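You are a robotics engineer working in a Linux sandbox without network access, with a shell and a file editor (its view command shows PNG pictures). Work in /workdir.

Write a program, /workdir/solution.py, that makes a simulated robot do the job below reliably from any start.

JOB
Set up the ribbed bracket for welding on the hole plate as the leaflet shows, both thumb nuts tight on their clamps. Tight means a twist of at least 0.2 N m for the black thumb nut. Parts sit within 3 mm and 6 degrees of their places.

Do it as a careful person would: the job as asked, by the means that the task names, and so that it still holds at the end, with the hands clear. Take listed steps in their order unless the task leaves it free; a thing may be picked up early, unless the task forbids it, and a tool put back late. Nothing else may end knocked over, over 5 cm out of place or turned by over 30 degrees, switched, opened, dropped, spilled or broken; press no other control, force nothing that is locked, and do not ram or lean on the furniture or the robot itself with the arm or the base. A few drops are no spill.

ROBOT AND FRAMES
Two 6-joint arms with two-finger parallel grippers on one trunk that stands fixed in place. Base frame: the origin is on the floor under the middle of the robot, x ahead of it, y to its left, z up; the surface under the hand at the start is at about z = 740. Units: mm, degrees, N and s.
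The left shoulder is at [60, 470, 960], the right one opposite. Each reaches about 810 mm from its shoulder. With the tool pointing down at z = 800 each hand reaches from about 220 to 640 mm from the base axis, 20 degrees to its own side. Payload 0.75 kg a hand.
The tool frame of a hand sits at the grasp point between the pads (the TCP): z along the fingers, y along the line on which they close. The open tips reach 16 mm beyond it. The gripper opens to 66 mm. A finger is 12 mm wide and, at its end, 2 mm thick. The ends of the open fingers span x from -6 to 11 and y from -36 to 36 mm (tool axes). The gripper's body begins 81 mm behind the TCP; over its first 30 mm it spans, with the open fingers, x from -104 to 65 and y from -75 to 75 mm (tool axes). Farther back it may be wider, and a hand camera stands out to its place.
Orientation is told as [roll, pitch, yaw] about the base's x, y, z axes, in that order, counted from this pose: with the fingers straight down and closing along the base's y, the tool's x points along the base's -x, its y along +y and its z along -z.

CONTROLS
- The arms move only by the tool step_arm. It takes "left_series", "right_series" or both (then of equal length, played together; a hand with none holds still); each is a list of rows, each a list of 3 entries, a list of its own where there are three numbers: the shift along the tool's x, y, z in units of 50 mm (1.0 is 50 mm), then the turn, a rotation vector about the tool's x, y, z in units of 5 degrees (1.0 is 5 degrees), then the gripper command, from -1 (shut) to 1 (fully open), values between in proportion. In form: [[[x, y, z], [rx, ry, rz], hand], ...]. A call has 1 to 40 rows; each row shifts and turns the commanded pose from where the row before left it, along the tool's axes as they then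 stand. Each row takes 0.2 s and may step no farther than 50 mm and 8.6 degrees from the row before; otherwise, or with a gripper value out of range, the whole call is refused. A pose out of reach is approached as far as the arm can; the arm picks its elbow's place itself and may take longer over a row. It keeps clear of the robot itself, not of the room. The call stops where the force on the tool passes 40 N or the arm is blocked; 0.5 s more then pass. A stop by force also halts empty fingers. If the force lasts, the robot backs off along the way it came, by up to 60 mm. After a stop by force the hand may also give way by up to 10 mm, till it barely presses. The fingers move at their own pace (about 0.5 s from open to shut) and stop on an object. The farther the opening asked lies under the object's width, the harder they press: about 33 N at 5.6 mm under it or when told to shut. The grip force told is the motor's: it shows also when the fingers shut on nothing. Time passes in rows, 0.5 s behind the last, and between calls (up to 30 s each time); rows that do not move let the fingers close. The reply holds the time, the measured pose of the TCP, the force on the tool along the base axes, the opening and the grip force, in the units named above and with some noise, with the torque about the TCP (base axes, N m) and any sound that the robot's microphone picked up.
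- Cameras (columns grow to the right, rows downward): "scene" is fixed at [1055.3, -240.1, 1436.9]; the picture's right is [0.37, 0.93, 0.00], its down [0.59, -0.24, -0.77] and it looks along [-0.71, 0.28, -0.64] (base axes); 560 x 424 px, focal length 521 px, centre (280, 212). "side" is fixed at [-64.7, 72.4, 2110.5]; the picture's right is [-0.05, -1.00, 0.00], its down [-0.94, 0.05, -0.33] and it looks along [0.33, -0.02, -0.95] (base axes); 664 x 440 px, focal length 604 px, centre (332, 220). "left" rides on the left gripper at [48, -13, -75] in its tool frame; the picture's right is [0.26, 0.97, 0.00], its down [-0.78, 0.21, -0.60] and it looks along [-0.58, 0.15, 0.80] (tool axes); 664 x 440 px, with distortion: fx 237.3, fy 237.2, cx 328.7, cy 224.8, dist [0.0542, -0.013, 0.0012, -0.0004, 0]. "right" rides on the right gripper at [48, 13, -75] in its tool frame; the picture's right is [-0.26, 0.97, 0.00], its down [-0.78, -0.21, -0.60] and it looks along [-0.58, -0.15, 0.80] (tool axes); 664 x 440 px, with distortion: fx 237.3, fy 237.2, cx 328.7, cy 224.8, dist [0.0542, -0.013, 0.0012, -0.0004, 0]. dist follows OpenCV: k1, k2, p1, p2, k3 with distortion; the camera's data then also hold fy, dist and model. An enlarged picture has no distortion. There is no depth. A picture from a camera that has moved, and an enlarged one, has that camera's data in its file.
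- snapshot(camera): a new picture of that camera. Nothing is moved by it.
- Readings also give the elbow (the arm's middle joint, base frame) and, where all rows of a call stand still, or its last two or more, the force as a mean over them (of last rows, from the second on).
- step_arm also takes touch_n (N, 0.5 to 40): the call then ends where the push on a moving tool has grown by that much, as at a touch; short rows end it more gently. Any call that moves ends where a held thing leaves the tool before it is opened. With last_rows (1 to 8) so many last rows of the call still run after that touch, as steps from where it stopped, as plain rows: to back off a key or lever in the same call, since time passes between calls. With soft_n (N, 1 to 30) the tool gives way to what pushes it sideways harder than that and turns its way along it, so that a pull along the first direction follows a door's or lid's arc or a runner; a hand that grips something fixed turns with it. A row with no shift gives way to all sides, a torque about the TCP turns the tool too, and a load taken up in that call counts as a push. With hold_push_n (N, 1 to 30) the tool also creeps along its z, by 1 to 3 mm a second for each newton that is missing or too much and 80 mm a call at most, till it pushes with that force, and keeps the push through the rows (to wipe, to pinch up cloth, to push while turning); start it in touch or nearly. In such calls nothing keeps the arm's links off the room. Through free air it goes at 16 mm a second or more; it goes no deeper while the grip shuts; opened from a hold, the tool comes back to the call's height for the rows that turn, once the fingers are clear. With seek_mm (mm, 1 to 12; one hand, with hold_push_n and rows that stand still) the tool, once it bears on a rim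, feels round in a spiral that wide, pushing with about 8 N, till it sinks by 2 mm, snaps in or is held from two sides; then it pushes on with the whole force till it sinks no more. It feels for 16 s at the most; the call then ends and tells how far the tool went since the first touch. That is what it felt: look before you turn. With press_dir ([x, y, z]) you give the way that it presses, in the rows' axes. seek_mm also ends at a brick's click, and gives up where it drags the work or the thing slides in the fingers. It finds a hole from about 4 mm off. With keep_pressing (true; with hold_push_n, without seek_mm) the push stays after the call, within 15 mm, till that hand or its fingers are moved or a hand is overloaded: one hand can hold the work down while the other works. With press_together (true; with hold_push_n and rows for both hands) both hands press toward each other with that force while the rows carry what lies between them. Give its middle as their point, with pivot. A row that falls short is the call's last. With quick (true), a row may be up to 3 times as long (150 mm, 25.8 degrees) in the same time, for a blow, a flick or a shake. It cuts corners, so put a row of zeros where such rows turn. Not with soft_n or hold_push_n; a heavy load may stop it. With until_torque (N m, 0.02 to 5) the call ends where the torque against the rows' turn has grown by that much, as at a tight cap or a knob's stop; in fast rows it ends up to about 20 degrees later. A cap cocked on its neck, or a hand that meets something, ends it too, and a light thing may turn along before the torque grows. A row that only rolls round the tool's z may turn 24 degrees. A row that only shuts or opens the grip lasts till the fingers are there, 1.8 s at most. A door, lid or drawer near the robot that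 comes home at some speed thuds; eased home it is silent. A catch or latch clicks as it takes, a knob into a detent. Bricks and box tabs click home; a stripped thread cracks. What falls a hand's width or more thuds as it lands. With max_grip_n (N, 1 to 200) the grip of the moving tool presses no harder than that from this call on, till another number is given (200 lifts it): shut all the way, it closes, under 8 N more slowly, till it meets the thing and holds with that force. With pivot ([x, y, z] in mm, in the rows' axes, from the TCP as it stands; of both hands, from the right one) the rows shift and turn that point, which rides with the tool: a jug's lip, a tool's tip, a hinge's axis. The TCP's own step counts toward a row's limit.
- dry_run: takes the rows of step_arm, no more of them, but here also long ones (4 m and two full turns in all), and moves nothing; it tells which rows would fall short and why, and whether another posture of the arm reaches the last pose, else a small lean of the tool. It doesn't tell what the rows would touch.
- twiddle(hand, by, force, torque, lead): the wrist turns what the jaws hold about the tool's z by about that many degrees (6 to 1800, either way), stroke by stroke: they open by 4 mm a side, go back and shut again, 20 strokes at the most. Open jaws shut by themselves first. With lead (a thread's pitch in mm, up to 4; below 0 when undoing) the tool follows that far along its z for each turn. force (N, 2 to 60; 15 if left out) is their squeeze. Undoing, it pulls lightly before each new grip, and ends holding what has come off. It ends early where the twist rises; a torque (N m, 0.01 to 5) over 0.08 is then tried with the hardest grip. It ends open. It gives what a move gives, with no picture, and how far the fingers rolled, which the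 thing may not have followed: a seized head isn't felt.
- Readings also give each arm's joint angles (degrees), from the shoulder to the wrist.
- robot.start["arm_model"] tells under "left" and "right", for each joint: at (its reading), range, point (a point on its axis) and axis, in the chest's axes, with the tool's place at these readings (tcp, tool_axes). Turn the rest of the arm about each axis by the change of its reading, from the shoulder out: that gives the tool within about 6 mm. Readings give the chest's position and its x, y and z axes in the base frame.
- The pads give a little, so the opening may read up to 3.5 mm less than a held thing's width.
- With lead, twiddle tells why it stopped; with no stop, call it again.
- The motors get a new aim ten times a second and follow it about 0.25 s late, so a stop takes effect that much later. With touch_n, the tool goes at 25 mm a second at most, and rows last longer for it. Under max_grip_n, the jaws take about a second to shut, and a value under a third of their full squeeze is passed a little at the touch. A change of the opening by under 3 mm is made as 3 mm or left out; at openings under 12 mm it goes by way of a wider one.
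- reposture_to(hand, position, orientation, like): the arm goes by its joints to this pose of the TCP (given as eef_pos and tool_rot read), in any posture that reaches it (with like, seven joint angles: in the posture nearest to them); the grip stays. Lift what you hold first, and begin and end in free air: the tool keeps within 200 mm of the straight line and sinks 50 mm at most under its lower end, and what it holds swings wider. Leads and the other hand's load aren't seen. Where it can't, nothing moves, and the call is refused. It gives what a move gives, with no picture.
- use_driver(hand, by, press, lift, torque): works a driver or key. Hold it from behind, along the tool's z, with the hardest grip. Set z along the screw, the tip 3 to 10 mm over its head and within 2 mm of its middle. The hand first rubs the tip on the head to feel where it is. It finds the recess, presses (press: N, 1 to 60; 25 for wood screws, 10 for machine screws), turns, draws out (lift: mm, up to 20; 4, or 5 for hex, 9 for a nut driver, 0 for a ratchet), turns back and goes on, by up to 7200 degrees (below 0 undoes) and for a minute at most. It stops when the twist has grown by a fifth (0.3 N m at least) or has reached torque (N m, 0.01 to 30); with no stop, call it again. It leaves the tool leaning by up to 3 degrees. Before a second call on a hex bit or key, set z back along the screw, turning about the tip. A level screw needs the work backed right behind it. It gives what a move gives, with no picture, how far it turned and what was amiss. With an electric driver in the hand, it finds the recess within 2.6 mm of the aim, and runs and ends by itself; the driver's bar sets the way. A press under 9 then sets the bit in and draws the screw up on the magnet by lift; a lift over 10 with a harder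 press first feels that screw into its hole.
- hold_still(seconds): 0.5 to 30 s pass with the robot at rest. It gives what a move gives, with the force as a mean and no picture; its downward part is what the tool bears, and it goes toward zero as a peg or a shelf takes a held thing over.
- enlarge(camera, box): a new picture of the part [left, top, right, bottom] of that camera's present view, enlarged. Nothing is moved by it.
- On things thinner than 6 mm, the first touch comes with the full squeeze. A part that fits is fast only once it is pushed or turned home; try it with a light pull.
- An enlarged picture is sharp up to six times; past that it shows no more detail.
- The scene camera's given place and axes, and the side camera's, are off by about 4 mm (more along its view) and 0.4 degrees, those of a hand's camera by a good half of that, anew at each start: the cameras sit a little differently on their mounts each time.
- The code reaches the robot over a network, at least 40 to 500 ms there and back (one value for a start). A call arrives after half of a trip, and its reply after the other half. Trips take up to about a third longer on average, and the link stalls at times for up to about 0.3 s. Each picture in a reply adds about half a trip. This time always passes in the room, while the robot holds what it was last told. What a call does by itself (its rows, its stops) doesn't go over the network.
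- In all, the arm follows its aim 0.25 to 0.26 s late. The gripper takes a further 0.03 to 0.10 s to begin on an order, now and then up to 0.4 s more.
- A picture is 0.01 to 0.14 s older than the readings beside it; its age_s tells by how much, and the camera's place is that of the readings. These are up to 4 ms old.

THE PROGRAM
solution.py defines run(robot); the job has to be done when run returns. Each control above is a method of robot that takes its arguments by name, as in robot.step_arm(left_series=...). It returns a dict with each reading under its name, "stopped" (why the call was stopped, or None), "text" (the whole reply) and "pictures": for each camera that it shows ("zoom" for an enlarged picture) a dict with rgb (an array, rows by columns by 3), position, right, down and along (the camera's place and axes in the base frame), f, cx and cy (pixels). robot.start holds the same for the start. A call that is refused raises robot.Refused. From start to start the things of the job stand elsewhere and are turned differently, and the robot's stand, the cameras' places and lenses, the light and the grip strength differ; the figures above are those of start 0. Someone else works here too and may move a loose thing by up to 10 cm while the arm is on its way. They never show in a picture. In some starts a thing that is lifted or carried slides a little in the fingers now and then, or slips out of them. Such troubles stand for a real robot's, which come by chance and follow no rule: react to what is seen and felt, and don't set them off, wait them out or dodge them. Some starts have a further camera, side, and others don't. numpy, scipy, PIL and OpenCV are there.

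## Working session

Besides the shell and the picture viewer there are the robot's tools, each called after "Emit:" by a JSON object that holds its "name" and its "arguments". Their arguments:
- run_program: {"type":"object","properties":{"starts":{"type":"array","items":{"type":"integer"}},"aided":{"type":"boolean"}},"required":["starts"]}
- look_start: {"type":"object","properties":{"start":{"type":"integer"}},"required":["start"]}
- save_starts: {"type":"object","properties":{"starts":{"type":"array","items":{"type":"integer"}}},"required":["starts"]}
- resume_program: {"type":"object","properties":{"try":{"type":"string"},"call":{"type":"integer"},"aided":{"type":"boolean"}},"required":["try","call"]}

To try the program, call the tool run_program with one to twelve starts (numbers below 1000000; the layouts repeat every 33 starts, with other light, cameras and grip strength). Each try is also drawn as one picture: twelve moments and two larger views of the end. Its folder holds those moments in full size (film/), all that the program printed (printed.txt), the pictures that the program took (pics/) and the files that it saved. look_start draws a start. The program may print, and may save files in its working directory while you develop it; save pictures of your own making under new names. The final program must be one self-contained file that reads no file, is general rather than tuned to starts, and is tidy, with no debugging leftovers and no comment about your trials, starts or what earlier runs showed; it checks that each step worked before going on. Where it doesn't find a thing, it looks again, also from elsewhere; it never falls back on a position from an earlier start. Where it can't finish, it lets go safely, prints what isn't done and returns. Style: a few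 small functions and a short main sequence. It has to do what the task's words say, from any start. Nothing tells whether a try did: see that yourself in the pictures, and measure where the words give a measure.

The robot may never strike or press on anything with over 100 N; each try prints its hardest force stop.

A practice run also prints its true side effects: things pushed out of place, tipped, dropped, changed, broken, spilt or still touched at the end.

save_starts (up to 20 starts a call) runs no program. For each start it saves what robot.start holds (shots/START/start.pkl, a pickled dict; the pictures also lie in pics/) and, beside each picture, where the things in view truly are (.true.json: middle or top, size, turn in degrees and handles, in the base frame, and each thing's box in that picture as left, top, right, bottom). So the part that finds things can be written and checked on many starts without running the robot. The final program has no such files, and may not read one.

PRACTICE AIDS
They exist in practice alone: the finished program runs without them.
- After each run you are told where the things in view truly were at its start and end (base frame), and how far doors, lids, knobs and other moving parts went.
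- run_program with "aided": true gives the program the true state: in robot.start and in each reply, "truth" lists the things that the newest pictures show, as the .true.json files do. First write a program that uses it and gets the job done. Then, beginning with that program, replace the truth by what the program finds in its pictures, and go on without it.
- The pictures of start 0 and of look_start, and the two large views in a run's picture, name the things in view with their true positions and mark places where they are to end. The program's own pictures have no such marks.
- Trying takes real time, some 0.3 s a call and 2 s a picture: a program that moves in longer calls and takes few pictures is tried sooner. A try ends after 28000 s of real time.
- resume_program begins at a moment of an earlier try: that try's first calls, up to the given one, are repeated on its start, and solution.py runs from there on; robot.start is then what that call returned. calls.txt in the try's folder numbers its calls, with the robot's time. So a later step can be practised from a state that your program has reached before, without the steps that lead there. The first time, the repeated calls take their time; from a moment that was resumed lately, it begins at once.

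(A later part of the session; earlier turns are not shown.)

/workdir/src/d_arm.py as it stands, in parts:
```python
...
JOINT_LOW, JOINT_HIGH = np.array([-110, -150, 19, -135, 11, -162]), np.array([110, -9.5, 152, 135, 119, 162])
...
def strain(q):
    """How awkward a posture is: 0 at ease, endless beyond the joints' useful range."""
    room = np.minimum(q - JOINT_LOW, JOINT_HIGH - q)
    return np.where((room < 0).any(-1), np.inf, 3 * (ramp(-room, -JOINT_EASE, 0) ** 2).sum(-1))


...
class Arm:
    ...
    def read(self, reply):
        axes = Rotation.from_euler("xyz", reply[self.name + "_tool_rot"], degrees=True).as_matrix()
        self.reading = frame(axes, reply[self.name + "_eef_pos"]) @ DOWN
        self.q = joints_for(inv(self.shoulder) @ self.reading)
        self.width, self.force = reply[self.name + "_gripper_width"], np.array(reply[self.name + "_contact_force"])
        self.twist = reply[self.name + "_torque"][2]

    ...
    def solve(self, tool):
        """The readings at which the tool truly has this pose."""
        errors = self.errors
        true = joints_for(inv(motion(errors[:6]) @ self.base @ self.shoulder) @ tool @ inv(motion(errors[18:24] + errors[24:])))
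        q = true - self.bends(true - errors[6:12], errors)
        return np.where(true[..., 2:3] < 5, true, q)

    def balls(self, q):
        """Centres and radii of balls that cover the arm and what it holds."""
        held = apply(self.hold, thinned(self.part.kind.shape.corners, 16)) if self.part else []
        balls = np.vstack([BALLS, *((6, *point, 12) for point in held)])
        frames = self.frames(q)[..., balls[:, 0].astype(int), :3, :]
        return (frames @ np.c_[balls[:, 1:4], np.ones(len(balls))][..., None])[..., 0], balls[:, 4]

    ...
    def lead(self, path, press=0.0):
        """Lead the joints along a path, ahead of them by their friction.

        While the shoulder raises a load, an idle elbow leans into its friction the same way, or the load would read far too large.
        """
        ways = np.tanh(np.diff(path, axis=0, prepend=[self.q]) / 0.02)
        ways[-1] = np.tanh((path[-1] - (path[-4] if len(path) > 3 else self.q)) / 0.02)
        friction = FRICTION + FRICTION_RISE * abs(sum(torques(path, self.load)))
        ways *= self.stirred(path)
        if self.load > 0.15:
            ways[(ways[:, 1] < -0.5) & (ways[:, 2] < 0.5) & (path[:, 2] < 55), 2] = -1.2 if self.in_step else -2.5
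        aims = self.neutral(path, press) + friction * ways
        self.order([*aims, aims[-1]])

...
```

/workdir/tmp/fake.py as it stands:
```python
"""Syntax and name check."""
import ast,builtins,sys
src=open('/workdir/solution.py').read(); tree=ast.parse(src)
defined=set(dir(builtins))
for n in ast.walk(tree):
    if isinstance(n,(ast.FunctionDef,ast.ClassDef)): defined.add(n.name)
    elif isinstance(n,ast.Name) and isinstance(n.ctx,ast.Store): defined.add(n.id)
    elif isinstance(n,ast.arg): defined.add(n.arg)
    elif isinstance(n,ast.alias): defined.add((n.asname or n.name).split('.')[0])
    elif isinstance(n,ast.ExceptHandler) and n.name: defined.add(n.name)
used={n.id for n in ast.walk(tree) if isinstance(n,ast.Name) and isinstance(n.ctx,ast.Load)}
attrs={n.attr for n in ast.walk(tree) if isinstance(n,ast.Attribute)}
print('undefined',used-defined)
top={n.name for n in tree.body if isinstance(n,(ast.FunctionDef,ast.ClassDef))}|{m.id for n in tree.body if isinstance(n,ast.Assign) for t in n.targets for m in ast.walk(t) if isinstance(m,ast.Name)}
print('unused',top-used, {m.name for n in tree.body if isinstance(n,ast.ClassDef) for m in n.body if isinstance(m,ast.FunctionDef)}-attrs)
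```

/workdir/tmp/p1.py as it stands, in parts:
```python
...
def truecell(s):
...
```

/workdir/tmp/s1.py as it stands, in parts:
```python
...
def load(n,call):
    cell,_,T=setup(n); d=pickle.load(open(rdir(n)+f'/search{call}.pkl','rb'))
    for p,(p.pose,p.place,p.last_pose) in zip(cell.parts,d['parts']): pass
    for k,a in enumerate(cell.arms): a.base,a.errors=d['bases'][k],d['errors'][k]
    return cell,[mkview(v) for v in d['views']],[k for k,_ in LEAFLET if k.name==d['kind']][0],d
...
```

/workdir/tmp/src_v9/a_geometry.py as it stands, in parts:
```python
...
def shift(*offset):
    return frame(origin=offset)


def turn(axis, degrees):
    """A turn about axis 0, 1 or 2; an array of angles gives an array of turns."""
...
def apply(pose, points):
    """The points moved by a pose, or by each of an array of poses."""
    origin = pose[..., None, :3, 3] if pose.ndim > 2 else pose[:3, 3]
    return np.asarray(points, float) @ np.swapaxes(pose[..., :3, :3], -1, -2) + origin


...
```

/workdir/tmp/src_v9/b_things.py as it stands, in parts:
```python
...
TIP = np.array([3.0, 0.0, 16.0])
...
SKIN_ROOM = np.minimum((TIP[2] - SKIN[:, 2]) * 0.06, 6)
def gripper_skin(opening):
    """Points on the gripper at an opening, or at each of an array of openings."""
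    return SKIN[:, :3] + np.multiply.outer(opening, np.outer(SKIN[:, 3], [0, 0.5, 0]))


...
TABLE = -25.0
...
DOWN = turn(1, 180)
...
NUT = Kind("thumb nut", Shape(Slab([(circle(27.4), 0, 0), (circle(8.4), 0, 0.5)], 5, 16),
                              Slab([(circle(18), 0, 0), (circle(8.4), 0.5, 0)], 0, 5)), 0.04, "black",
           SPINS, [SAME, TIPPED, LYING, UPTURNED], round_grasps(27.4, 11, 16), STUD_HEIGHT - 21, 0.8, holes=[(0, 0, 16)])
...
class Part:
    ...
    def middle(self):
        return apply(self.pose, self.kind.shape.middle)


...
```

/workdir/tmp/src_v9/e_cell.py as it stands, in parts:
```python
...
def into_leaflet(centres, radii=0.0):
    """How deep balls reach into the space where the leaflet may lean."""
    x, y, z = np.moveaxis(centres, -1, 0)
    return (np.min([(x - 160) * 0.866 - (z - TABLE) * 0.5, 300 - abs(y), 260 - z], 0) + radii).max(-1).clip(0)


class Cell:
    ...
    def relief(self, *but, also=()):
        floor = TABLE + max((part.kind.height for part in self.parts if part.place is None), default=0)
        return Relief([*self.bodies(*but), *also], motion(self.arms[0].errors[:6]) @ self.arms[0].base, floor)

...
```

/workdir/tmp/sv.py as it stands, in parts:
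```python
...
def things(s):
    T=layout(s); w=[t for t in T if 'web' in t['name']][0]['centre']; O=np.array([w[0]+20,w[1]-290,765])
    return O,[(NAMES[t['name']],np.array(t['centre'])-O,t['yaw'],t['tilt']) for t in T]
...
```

```bash
cd /workdir; export OMP_NUM_THREADS=1; sed -i 's/else -2.5$/else -2.2/' src/d_arm.py; grep -n "else -2" src/d_arm.py; python3 build.py; cat > tmp/g5.py <<'E'
exec(open('/workdir/tmp/p1.py').read().split("if __name__")[0])
cell=truecell(1); part=[p for p in cell.parts if p.kind is NUT and p.middle[0]>0][0]
part.pose=shift(151.3,100.7,TABLE); print(things(1)[0])
for arm in cell.arms:
    print(arm.name)
    for pitch in (40,50,55,60,65,70,75):
        P=np.array([turn(2, yaw) @ turn(1, s*pitch) @ DOWN @ shift(*[5 * s, 0, 0] - TIP) for yaw in range(0, 360, 5) for s in (-1,1)])
        T=shift(151.3,100.7,TABLE+16)@P; q=arm.solve(T); qh=arm.solve(shift(0,0,45)@T)
        k=np.argmax(q[:,2]-1000*((q<JOINT_LOW)|(q>JOINT_HIGH))[:,[0,3,5]].any(1))
        room=(cell.relief(part).room(apply(T[k],gripper_skin(0)))-SKIN_ROOM).min()
        print(pitch,k%2,q[k].round(),qh[k].round(),strain(q[k]),room.round(1),into_leaflet(*arm.balls(q[k])))
import pickle
st=pickle.load(open('/workdir/shots/1/start.pkl','rb'))
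for j in st['arm_model']['right']['joints'] if 'joints' in st['arm_model']['right'] else st['arm_model']['right'].items(): print(j)
E
python3 tmp/g5.py
```

```text
265:            ways[(ways[:, 1] < -0.5) & (ways[:, 2] < 0.5) & (path[:, 2] < 55), 2] = -1.2 if self.in_step else -2.2
2347 lines
[ 540. -130.  765.]
left
40 0 [-45.   2.   1.  32.  60. -54.] [-45.  -1.   1.  31.  63. -52.] inf 6.0 0.0
50 0 [-47.   5.   1.  43.  54. -63.] [-47.   1.   1.  42.  57. -60.] inf 3.0 0.0
55 0 [-47.   6.   1.  50.  52. -68.] [-47.   2.   1.  48.  54. -65.] inf -5.5 0.0
60 0 [-48.   7.   1.  57.  50. -74.] [-48.   3.   1.  55.  52. -70.] inf -15.2 0.0
65 0 [-49.   9.   1.  65.  49. -80.] [-49.   5.   1.  62.  50. -76.] inf -25.3 0.0
70 0 [-49.  10.   1.  73.  48. -87.] [-49.   6.   1.  70.  49. -82.] inf -35.3 0.0
75 0 [-50.  12.   1.  81.  48. -93.] [-50.   8.   1.  78.  49. -88.] inf -45.1 0.0
right
40 0 [ 41.   3.   1. -30.  58.  51.] [ 41.  -1.   1. -29.  62.  49.] inf 6.0 0.0
50 0 [ 43.   5.   1. -42.  52.  60.] [ 43.   1.   1. -40.  55.  57.] inf 3.0 0.0
55 1 [ 33.  -0.  15.  15.  21. 162.] [ 33.  -7.  21.  14.  22. 163.] inf -36.6 6.463897806442468
60 1 [  36.   -3.   24.  -33.   10. -145.] [  36.   -9.   29.  -27.   12. -150.] inf -49.3 5.158752595892693
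65 1 [ 37.  -3.  29. -93.   6. -84.] [  37.  -10.   34.  -75.    6. -103.] inf -61.8 5.155040432584897
70 1 [  38.   -2.   29. -118.   14.  -56.] [  38.   -9.   35. -113.   14.  -62.] inf -76.3 4.709271959076098
75 1 [  40.    1.   26. -120.   23.  -53.] [  40.   -6.   33. -118.   22.  -55.] inf -90.4 4.442930578333524
('at', [59.93, 10.25, 0.0, 70.55, 0.11, 100.13, 59.67])
('range', [[-175.0, 175.0], [-104.0, 70.0], [0.0, 0.0], [2.0, 178.0], [-175.0, 175.0], [-105.0, 126.0], [-175.0, 175.0]])
('point', [[60.0, -470.0, -48.1], [60.0, -470.0, 0.0], [60.0, -470.0, 0.0], [116.1, -373.1, 284.6], [215.0, -202.2, 316.6], [264.5, -116.8, 332.6], [263.5, -118.2, 227.8]])
('axis', [[0.0, 0.0, 1.0], [-0.8654, 0.501, 0.0], [0.0, 0.0, 0.0], [-0.8654, 0.501, 0.0], [0.4946, 0.8543, 0.1599], [-0.8656, 0.5008, 0.0018], [-0.0097, -0.0131, -0.9999]])
('slides', [False, False, False, False, False, False, False])
('tcp', [262.6, -119.4, 132.9])
('tool_axes', [[-1.0, -0.004, 0.009], [-0.0042, 0.9999, -0.0131], [-0.0089, -0.0131, -0.9999]])
```

View /workdir/runs/032_start34/film.png

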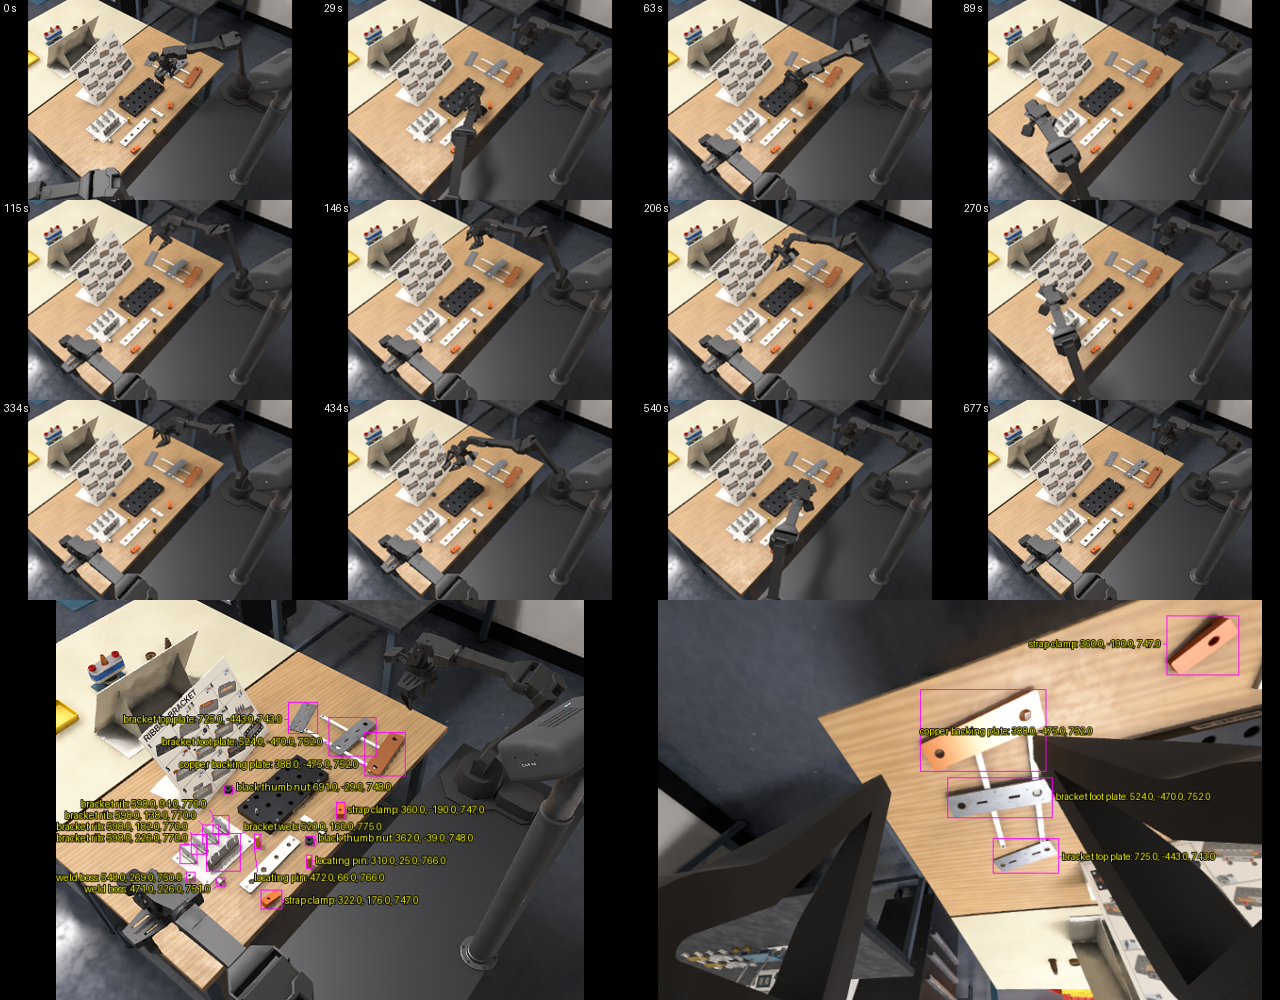

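```bash
cd /workdir; ls; wc -l src/*; python3 tmp/fake.py | tail -20
```

```text
__pycache__
build.py
dev.py
exp
kin.py
lg.sh
mont.py
ov.py
pics
rp.py
runs
shots
solution.py
src
start0
tmp
   215 src/a_geometry.py
   281 src/b_things.py
   230 src/c_vision.py
   331 src/d_arm.py
   225 src/e_cell.py
   137 src/f_find.py
   200 src/g_plan.py
   519 src/h_job.py
   206 src/z_debug.py
  2344 total
undefined set()
unused {'LOG'} {'__init__', '__getattr__'}
```

```bash
cd /workdir; cat src/h_job.py
```

```text
# ---------------------------------------------------------------- picking up

def surroundings(kind, poses, margin):
    """Points around a part in each of the poses, for a picture to take in."""
    corners = np.vstack([apply(pose, kind.shape.corners) for pose in poses])
    return np.vstack([corners + (x, y, 0) for x, y in outline(2 * margin, 2 * margin)])


def check_way_round(view, part, score, others):
    """Make sure which way round a part lies, by its telltale edges; those out of sight count by the score of the whole."""
    kind, poses, scores = part.kind, part.pose @ [SAME, *FLIPS[part.kind]], []
    for pose in poses:
        found = fit(view, [(TELLTALES[kind], pose)], part.middle, doubt(0.3, 0.3), [(kind.shape, pose), *others])
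        in_sight = kind in (CLAMP, RIB) or found.count > 40 and pose[2, 2] < 0.7
        scores.append(found.score if in_sight else 0.55 * score)
    note("telltale", kind.name, *scores)  #D
    if np.argmax(scores):
        part.pose = poses[np.argmax(scores)]
        raise Mishap(f"the {kind.name} lies another way round")


def look_closely(cell, arm, part):
    """How a lying part has to be moved to where the hand's camera sees it; a part that is not there is lost."""
    kind, others = part.kind, cell.bodies(part)
    view = cell.look(arm, surroundings(kind, [part.pose], 22))
    for sideways in (3, 9):
        found = fit(view, [part.body], part.middle, resting_doubt(kind, part.pose, sideways) + doubt((0, 0, 2), 0), others)
        note("close", kind.name, found, view, [part.body], others)  #D
        if found.score > 0.48 and found.count > 40:
            part.pose, part.last_pose = found.motion @ part.pose, None
            if kind in FLIPS and (kind is not RIB or abs(unit(view.pose[:3, 3] - part.middle) @ part.pose[:3, 1]) > 0.4):
                check_way_round(view, part, found.score, others)
            return found.motion
    cell.rule_out(part, for_good=found.score < 0.38)
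    raise Mishap(f"the {kind.name} is not where it was seen")


def come_over(cell, arm, part, tool):
    """Bring the open hand over a pose at a part and look; tells where that pose is, as the camera sees the part."""
    arm.opening = OPEN
    cell.travel(arm, shift(0, 0, HOVER) @ tool, polite=part is arm.other.part)
    for _ in range(3):
        before, tool = tool, look_closely(cell, arm, part) @ tool
        if norm(gap(before, tool)) < 7:
            break
        arm.move(shift(0, 0, HOVER) @ tool)
    if not np.isfinite(tool_costs(arm, tool[None], 0, None)[0]):
        raise Mishap(f"the {part.kind.name} has to be taken in another way")
    return tool


def take_hold(cell, arm, part, grasp, tool):
    """Go down on a part and close the fingers on it."""
    tool, arm.opening = come_over(cell, arm, part, tool), grasp.opening
    clearance = apply(part.pose, part.kind.shape.corners)[:, 2].max() - apply(tool, TIP)[2] + 7
    arm.settle(shift(0, 0, clearance) @ tool, TIP[None], 1.5, 4)
    if arm.settle(tool, TIP[None], 1.5, 1.5, free=False) > 2.5:
        raise Mishap(f"the fingers do not get down to the {part.kind.name}")
    if apply(tool, HULL)[:, 2].min() < TABLE + 2.5:
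        arm.move(shift(0, 0, -4) @ tool, 4, free=False)
    arm.grip(0)
    note("gripped", arm.name, arm.width, grasp.width, gap(tool, arm.pose))  #D
    if not max(grasp.width / 2, grasp.width - 5) < arm.width < grasp.width + 2:
        arm.grip(grasp.opening)
        cell.rule_out(part, for_good=False)
        raise Mishap(f"the fingers missed the {part.kind.name}")
    arm.grasp = grasp
    miss = inv(arm.pose) @ tool
    arm.take_part(part, shift(0, -miss[1, 3], 0) @ miss @ inv(grasp.pose) @ grasp.approach @ inv(tool) @ part.pose)


def hold_doubts(arm):
    """Doubts on how a part sits in the hand: as it was taken, slid down or swung between the pads, or anyhow."""
    closing = arm.pose[:3, 1]
    level = unit(np.cross(closing, UP))
    axes = frame(np.c_[level, closing, np.cross(level, closing)])
    return doubt((1, 0.6, 1), (0.5, 1.5, 0.6), axes), doubt((1.5, 0.6, 5), (0.6, 6, 0.8), axes), doubt((7, 1, 7), (3, 15, 3), axes)


def watch(cell, arm, place=None):
    """Measure how the part sits in the hand; near its place, the camera is first set right on the fixture."""
    kind, fixture, pose = arm.part.kind, cell.fixture(arm.part), arm.pose @ arm.hold
    view = cell.look(arm, surroundings(kind, [pose], 14) if place is None else surroundings(kind, [pose, place], 50 - kind.shape.radius / 3))
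    if place is not None:
        arm.register(view, fixture, [(kind.shape, pose)])
    body, fits = (kind.shape, arm.pose @ arm.first_hold), []
    for spread in hold_doubts(arm):
        if len(fits) < 2 or max(found.score for found in fits) < 0.6:
            fits.append(fit(view, [body], arm.pose[:3, 3], spread, fixture))
            note("held", kind.name, fits[-1], view, [body], fixture)  #D
    found = max(fits, key=lambda found: found.score - 0.04 * fits.index(found))
    if found.score < 0.4:
        raise Mishap(f"the {kind.name} is not to be made out in the hand")
    arm.part.pose = found.motion @ body[1]
    arm.hold = inv(arm.pose) @ arm.part.pose
    if found is not fits[0]:
        arm.first_hold = arm.hold


def let_go(arm):
    """Leave the held part where it is."""
    arm.forget_part()
    arm.relax()
    arm.grip(arm.grasp.opening)


def withdraw(arm):
    arm.move(shift(0, 0, HOVER) @ arm.pose, 15, free=False)


def lift(cell, arm):
    """Take the weight of the part in the hand, from the table or from the other hand."""
    if arm.part is arm.other.part:
        arm.load = arm.part.kind.mass
        arm.relax()
        let_go(arm.other)
        withdraw(arm.other)
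        cell.park(arm.other)
    else:
        start, arm.load = arm.pose, arm.part.kind.mass
        arm.move(shift(0, 0, 35) @ start, 10, free=False)
    watch(cell, arm)


def tow(cell, part, arm, tool, hole, pull):
    """Pull a part along, with the shut fingertips pressed into a hole of it; then it has to be looked for again."""
    note("tow", part.kind.name, arm.name, hole, pull, round(angle(tool[:3, 2], -UP)))  #D
    hole = apply(inv(part.pose), hole)
    tool = come_over(cell, arm, part, tool)
    arm.grip(0)
    arm.settle(shift(0, 0, 7) @ tool, TIP[None], 1, 2.5)
    arm.lead(paced(arm.line(arm.pose, shift(0, 0, -3) @ tool), 4), press=3)
    start = aim = arm.pose
    note("probe", gap(tool, arm.pose))  #D
    with suppress(Halt):
        for most in (norm(pull), 25, 15):
            missing = (pull - gap(start, arm.pose)[:3]) * [1, 1, 0]
            before, aim = aim, shift(*missing * min(1, most / norm(missing))) @ aim
            arm.lead(paced(arm.line(before, aim), 5), press=3 + 22 * part.kind.mass)
            note("towed", gap(start, arm.pose))  #D
        arm.relax()
    part.pose = towed(part.kind, part.pose, apply(part.pose, hole), gap(start, arm.pose)[:3] * [1, 1, 0])
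    withdraw(arm)
    cell.rise(arm)
    part.lose()


# ---------------------------------------------------------------- putting down and fitting

def tool_over(arm, place, height):
    """The pose of the tool that has the held part at a height over its place."""
    return shift(0, 0, height) @ nearest_twin(arm.part.kind, place, arm.pose @ arm.hold) @ inv(arm.hold)


def height_over(arm, place):
    return apply(arm.pose @ arm.hold, arm.part.kind.shape.middle)[2] - apply(place, arm.part.kind.shape.middle)[2]


def line_up(cell, arm, place, height):
    """Hold the part at a height right over its place, as the camera sees it."""
    kind = arm.part.kind
    for _ in range(2):
        watch(cell, arm, place)
        arm.settle(tool_over(arm, place, height), apply(arm.hold, kind.shape.corners), kind.play, 2.5, free=height > kind.entry + 2)


def release_height(cell, arm, place):
    """How far over its place the part has to be let go for the fingertips to stay clear."""
    skins = gripper_skin(np.array([arm.grasp.width, arm.grasp.opening]))[:, SKIN[:, 2] > 0]
    tips = apply(tool_over(arm, place, 0), skins.reshape(-1, 3))
    return float(np.clip((cell.relief(arm.part).height(tips, 1) + 0.5 - tips[:, 2]).max(), 0, arm.part.kind.drop))


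def sink(arm, place, end, most):
    """Lower the part step by step to a height over its place; where it lags, press straight down with up to so many newtons."""
    height, press = height_over(arm, place), 0
    while height > end + 1.2 and press <= most:
        aim = max(height - (2.5 if press else 8), end - 2.5)
        arm.move(tool_over(arm, place, aim), 6, free=False, press=press)
        height = height_over(arm, place)
        note("sink", arm.part.kind.name, end, aim, height, press, gap(tool_over(arm, place, height), arm.pose))  #D
        press = max(press + (2.5 if height > aim + 1.5 else -2.5), 0)
    return height <= end + 1.2


def loosen(arm):
    """Open the fingers a little for a moment, so that a part that has wedged can settle by its own weight."""
    arm.load = 0.0
    arm.relax()
    arm.grip(arm.width + 6)
    arm.grip(0)
    arm.load = arm.part.kind.mass


def insert(cell, arm, place):
    """Lower the part into its place; where it catches, ease it up, line it up anew and try a little aside."""
    kind = arm.part.kind
    for tries in range(6):
        height = min(height_over(arm, place) + 4.5, kind.entry + 5)
        if tries:
            arm.move(tool_over(arm, place, height), 6, free=False)
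        line_up(cell, arm, place, height)
        end, aside = release_height(cell, arm, place), 0.3 * tries * kind.play * circle(2)[RANDOM.integers(40)]
        if sink(arm, shift(*aside, 0) @ place, end, 5 + 1.5 * tries) and kind.entry > 10:
            return
        if kind is WEB and tries % 2:
            loosen(arm)
        watch(cell, arm, place)
        sideways, upward = misfit(kind, arm.part.pose, shift(0, 0, end / 2) @ place)
        note("inserted", kind.name, sideways, upward, end)  #D
        if upward < 2.2 + end / 2 + tries * kind.entry / 100 and sideways < 3:
            return
    raise Mishap(f"the {kind.name} does not go in")


def look_at_place(cell, arm, part, place):
    """Measure how a part that has been let go sits at its place; if it is not there, it is lost."""
    kind, others = part.kind, cell.fixture(part)
    view = cell.look(arm, surroundings(kind, [place], 50 - kind.shape.radius / 3))
    twin = nearest_twin(kind, place, part.pose)
    arm.register(view, others, [(kind.shape, twin)])
    yaw = 0.01 if spins_freely(kind, place) else 1
    snug, loose = doubt((0.6, 0.6, 1.5), (0.4, 0.4, yaw)), doubt((1, 1, 2), (1.5, 1.5, 2 * yaw))
    options = [(twin, snug), (twin, loose)] + [(part.pose, loose)] * (not sits(part, place))
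    fits = [(fit(view, [(kind.shape, pose)], apply(pose, kind.shape.middle), spread, others), pose) for pose, spread in options]
    found, pose = max(fits, key=lambda pair: pair[0].score + 0.12 * (pair[0].spread is snug and kind is not NUT))
    note("confirm", kind.name, found, view, [(kind.shape, pose)], others)  #D
    part.pose = found.motion @ pose
    note("confirmed", kind.name, np.array(misfit(kind, part.pose, place)), truth(kind))  #D
    if found.score < 0.4:
        part.lose()
        raise Mishap(f"the {kind.name} is not to be seen in its place")


def seat(cell, arm, place):
    """Get the held part from over its place into it, let go and check; a part that is well in is not pulled out again."""
    part = arm.part
    try:
        insert(cell, arm, place)
    except Mishap as mishap:
        note("CAUGHT", mishap)  #D
        if not arm.part or height_over(arm, place) > max(part.kind.entry - 6, 1.2):
            raise
    let_go(arm)
    withdraw(arm)
    arm.grip(OPEN)
    look_at_place(cell, arm, part, place)
    if not sits(part, place):
        raise Mishap(f"the {part.kind.name} does not sit in its place")


def set_down(cell, arm, tool):
    if norm(gap(arm.pose, tool)[[0, 1, 3, 4, 5]]) > 1:
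        cell.travel(arm, shift(0, 0, 25) @ tool)
    arm.move(shift(0, 0, -8) @ tool, 5, free=False)
    let_go(arm)
    withdraw(arm)


# ---------------------------------------------------------------- the thumb nuts

SEATED_TWIST = 0.17  # N m; a nut that resists like this twice running has been pulled up till the pads slip on it


def stroke_of(cell, arm, place):
    """The longest clockwise turn about the stud through the tool's pose: poses 5 degrees apart, and the present one's index."""
    tools, middle = place @ turn(2, np.arange(300, -301, -5)) @ inv(place) @ tool_over(arm, place, 0), 60
    costs, elbow = tool_costs(arm, tools, arm.grasp.opening, cell.relief(arm.part)), arm.solve(tools)[:, 2]
    barred = np.flatnonzero(np.r_[True, (costs > min(costs[middle], 8) + 3) | (elbow < min(elbow[middle] - 4, 42)), True]) - 1
    first, last = barred[barred < middle].max() + 1, barred[barred > middle].min()
    if last - first < 6:
        raise Mishap("the hand has no room to turn the thumb nut")
    return tools[first:last], middle - first


def wind(arm, tools, pieces, twists):
    """Turn the held nut through the poses, piece by piece, and add the twists felt; it ends early when the nut is seated."""
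    with suppress(Halt):
        for piece in np.array_split(tools, min(pieces, len(tools))):
            path = paced(np.vstack([arm.q, arm.solve(piece)]), 30)
            arm.lead(path, press=1.5)
            twists.append((path[-1, 5] - arm.q[5]) / GIVE[5] / -arm.pose[2, 2])
            note("wind", twists[-1], arm.twist, arm.width, gap(piece[-1], arm.pose))  #D
            if min(twists[-2:]) > SEATED_TWIST:
                break


def swing_back(arm, part, tools):
    """Take the open fingers back round the nut through the poses, and grip it anew."""
    path = paced(np.vstack([arm.q, arm.solve(tools)]), 30)
    stirred = arm.stirred(path)
    try:
        arm.lead(path)
        arm.learn(path[-1], stirred)
    except Halt:
        arm.follow(paced(path[norm(path - arm.q, axis=1).argmin() - len(path) - 1:], 10))
    arm.settle(tools[-1], TIP[None], 3, 2.5)
    arm.grip(0)
    arm.take_part(part, inv(arm.pose) @ part.pose)


def screw(cell, arm, place, degrees):
    """Turn the held nut down its stud stroke by stroke, by so many degrees or till it is tight; then let go."""
    part, (stroke, at), twists = arm.part, stroke_of(cell, arm, place), [0]
    height, arm.load = min(height_over(arm, place), NUT.entry), 0.0
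    arm.move(shift(0, 0, height - 5) @ stroke[at], 4, free=False)
    note("nut", height_over(arm, place), len(stroke), at, gap(shift(0, 0, height) @ stroke[at], arm.pose))  #D
    while True:
        near = height < 2.2 or twists[-1] > SEATED_TWIST
        wind(arm, shift(0, 0, height - 1) @ stroke[at:], max(2, len(stroke) // 8) if near else 1, twists)
        degrees, at, reached = degrees - 5 * (len(stroke) - at), 0, norm(stroke[:, :3, 1] - arm.pose[:3, 1], axis=1).argmin()
        let_go(arm)
        look_at_place(cell, arm, part, shift(0, 0, height) @ place)
        height = part.pose[2, 3] - place[2, 3]
        note("stroke", height, degrees, np.array(twists[-3:]))  #D
        if height < -3:
            part.pose = part.pose @ FLIPS[NUT][0]
        if not engaged(part, place):
            raise Mishap("the thumb nut is not properly on its stud")
        part.tight = min(twists[-2:]) > SEATED_TWIST and height < 2
        if part.tight or degrees <= 0:
            break
        if min(twists[-5:]) > SEATED_TWIST:
            raise Mishap("the thumb nut sticks on its stud")
        swing_back(arm, part, shift(0, 0, height) @ stroke[reached::-1])
    withdraw(arm)
    arm.in_step = False


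# ---------------------------------------------------------------- the job

SEARCH_ORDER = (WEB, RIB, FOOT, TOP, COPPER, CLAMP, PIN, NUT, BOSS)
MOST_FAILURES = 9


def survey(cell):
    """Look over the whole table for all the parts."""
    views = [view for arm in cell.arms for view in survey_views(cell, arm)]
    for (apart, least), kind in itertools.product(PASSES, SEARCH_ORDER):
        lost = [part for part in cell.parts if part.kind is kind and part.pose is None]
        for part, (_, pose) in zip(lost, sightings(cell, kind, views, TABLE_AREA, apart, least)):
            part.pose = pose
    note("found", [(p.kind.name, None if p.pose is None else p.middle.round().tolist()) for p in cell.parts if p.place is None])  #D


def free_arm_near(cell, spot):
    arm = min(cell.arms, key=lambda arm: norm(apply(arm.base @ arm.shoulder, np.zeros(3)) - spot))
    arm.opening = OPEN
    return arm


def inspect(cell, part):
    """Look closely at a part from some open side; at a sheet from its face, or in the rack from above."""
    arm, relief, side = free_arm_near(cell, part.middle), cell.relief(part), np.r_[circle(1.2)[RANDOM.integers(40)], 0]
    if part.kind in (WEB, RIB):
        side = part.pose[:3, 1] * [0.8, 0.8, 0] * (not in_rack(part.kind, part.pose))

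    def dislike(rays, q):
        sight = part.middle - rays[:, None] * np.arange(20, 100, 10)[:, None]
        askew = np.minimum(angle(rays, unit(side - UP)), angle(rays, unit(-side - UP)))
        return askew / 8 + 4 * (relief.height(sight) > sight[..., 2]).any(1)
    if cell.go_and_look(arm, part.middle[None], np.array([150, 200, 260]) + part.kind.shape.radius, dislike):
        look_closely(cell, arm, part)


def search_views(cell, part):
    """Views of the area around where a lost part was last, and then of the whole table."""
    views = []
    if part.last_pose is not None:
        spot = apply(part.last_pose, part.kind.shape.middle) * [1, 1, 0]
        arm, area = free_arm_near(cell, spot), np.c_[outline(300, 300, 0, *spot[:2]), np.zeros(4)]
        ways = (0, 0, -1), (0.5, 0, -1), (0, -0.5 * arm.side, -1)
        views += filter(None, (cell.go_and_look(arm, area, (320, 390, 460), looking_along(way)) for way in ways))
        yield views, area[[2, 0], :2].clip(*TABLE_AREA)
    yield views + [view for arm in cell.arms for view in survey_views(cell, arm)], TABLE_AREA


def search(cell, part, place):
    """Find a lost part; what is not seen clearly, or seems to be in its place already, has to bear a close look."""
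    hints = [pose for pose in (place, part.last_pose) if pose is not None]
    for views, area in search_views(cell, part):
        for apart, least in PASSES[1:]:
            for score, part.pose in itertools.islice(sightings(cell, part.kind, views, area, apart, least, hints), 3):
                if score < 0.55 or part.kind is RIB or engaged(part, place):
                    with suppress(Mishap):
                        inspect(cell, part)
                if part.pose is not None:
                    return
    cell.phantoms.pop(part.kind, None)
    raise Mishap(f"a {part.kind.name} is not to be found")


def pick_up(cell, part, place, arms, side=0):
    """Take a part with one of the arms; one that is on its mate already is worked home from there."""
    leg, tool = plan_pick(cell, part, place, arms, side)
    note("plan", part.kind.name, leg.cost, leg.arm and (leg.arm.name, leg.then, leg.grasp.point, leg.grasp.width, round(angle(tool[:3, 2], -UP)), round(angle(leg.end[:3, 2], -UP))))  #D
    if not leg.arm:
        if not engaged(part, place):
            cell.rule_out(part)
        raise Mishap(f"no hand can take the {part.kind.name}")
    take_hold(cell, leg.arm, part, leg.grasp, tool)
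    if part.kind is NUT and engaged(part, place):
        screw(cell, leg.arm, place, 3000)
    elif engaged(part, place) and part.failures % 4:
        leg.arm.load = part.kind.mass
        seat(cell, leg.arm, place)
    else:
        lift(cell, leg.arm)


def carry_on(cell, arm, place):
    """Take the held part one leg further on its way to its place."""
    part, leg = arm.part, plan_carry(cell, arm, place)
    note("leg", part.kind.name, leg.cost, leg.then)  #D
    if not leg.arm:
        raise Mishap(f"the {part.kind.name} cannot be brought to its place")
    if leg.then == "set down":
        set_down(cell, arm, leg.end)
    elif leg.then == "hand over":
        cell.travel(arm, leg.end)
        watch(cell, arm)
        pick_up(cell, part, place, [arm.other], side=-np.sign(inv(arm.hold)[0, 3]))
    else:
        cell.travel(arm, shift(0, 0, part.kind.entry + 14) @ leg.end)
        if part.kind is NUT:
            line_up(cell, arm, place, NUT.entry + 5)
            screw(cell, arm, place, 200)
        else:
            seat(cell, arm, place)


def straight_down(cell, arm):
    """The pose of the tool that leaves the held part as low as it gets where it is."""
    corners = apply(arm.pose @ arm.hold, arm.part.kind.shape.corners)
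    points = np.vstack([corners, apply(arm.pose, gripper_skin(arm.grasp.opening))])
    return shift(0, 0, (cell.relief(arm.part).height(points, 2) - points[:, 2]).max() + 3) @ arm.pose


def recover(cell, give_up_hold):
    """After a mishap, get both hands clear of things; a part that is given up goes on a free spot, or else straight down."""
    for arm in sorted(cell.arms, key=lambda arm: arm.load):
        with suppress(Mishap):
            if arm.part and not arm.load:
                let_go(arm)
            cell.rise(arm)
            if arm.part and give_up_hold:
                leg = plan_carry(cell, arm, None)
                set_down(cell, arm, leg.end if leg.arm else straight_down(cell, arm))


def has_arrived(cell, part, place):
    if place is None:
        return not hemmed_in(cell, part)
    return part.tight if part.kind is NUT else sits(part, place)


def bring(cell, part, place):
    """Get a part into its place, or with no place out into the open, whatever happens on the way."""
    trouble = "it takes too many steps"
    for _ in range(30):
        holder = next((arm for arm in cell.arms if arm.part is part), None)
        part.ground()
        try:
            if holder:
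                carry_on(cell, holder, place)
            elif part.pose is None:
                search(cell, part, place)
            elif has_arrived(cell, part, place):
                return
            elif not engaged(part, place) and (plan := plan_tow(cell, part)):
                tow(cell, part, *plan)
            else:
                pick_up(cell, part, place, cell.arms)
        except Mishap as mishap:
            note("MISHAP", mishap, truth(part.kind))  #D
            part.failures, trouble = part.failures + 1, mishap
            if part.failures > MOST_FAILURES:
                break
            recover(cell, give_up_hold=part.failures % (6 if part.kind.name in RACK_SLOTS else 2) == 0)
    raise Mishap(f"a {part.kind.name} could not be fitted: {trouble}")


def install(cell, kind, place):
    """Fit a part of the kind in the place, taking the parts from right to left as the places are."""
    spare = [part for part in cell.parts if part.kind is kind and part.place is None]
    part = min(spare, key=lambda part: np.inf if part.pose is None else part.middle[1])
    bring(cell, part, place)
    part.place, part.pose = place, part.pose if kind is CLAMP else nearest_twin(kind, place, part.pose)


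def prepare(cell):
    """Learn the arms, find all parts, and fetch the small ones that the bracket would hem in."""
    wake_up(cell)
    for arm in cell.arms:
        calibrate(cell, arm)
    survey(cell)
    for part in cell.lying():
        if part.kind in (CLAMP, NUT, BOSS):
            bring(cell, part, None)


def run(robot):
    cell = Cell(robot)
    try:
        prepare(cell)
        for kind, places in LEAFLET:
            for place in places:
                install(cell, kind, place)
    except Mishap as mishap:
        print(f"Stopped, as {mishap}. Not fitted:", ", ".join(part.kind.name for part in cell.parts if part.place is None))
        note("GAVE UP", mishap)  #D
        recover(cell, give_up_hold=True)
    for arm in cell.arms:
        with suppress(Mishap):
            if arm.part:
                set_down(cell, arm, straight_down(cell, arm))
            cell.park(arm)
```

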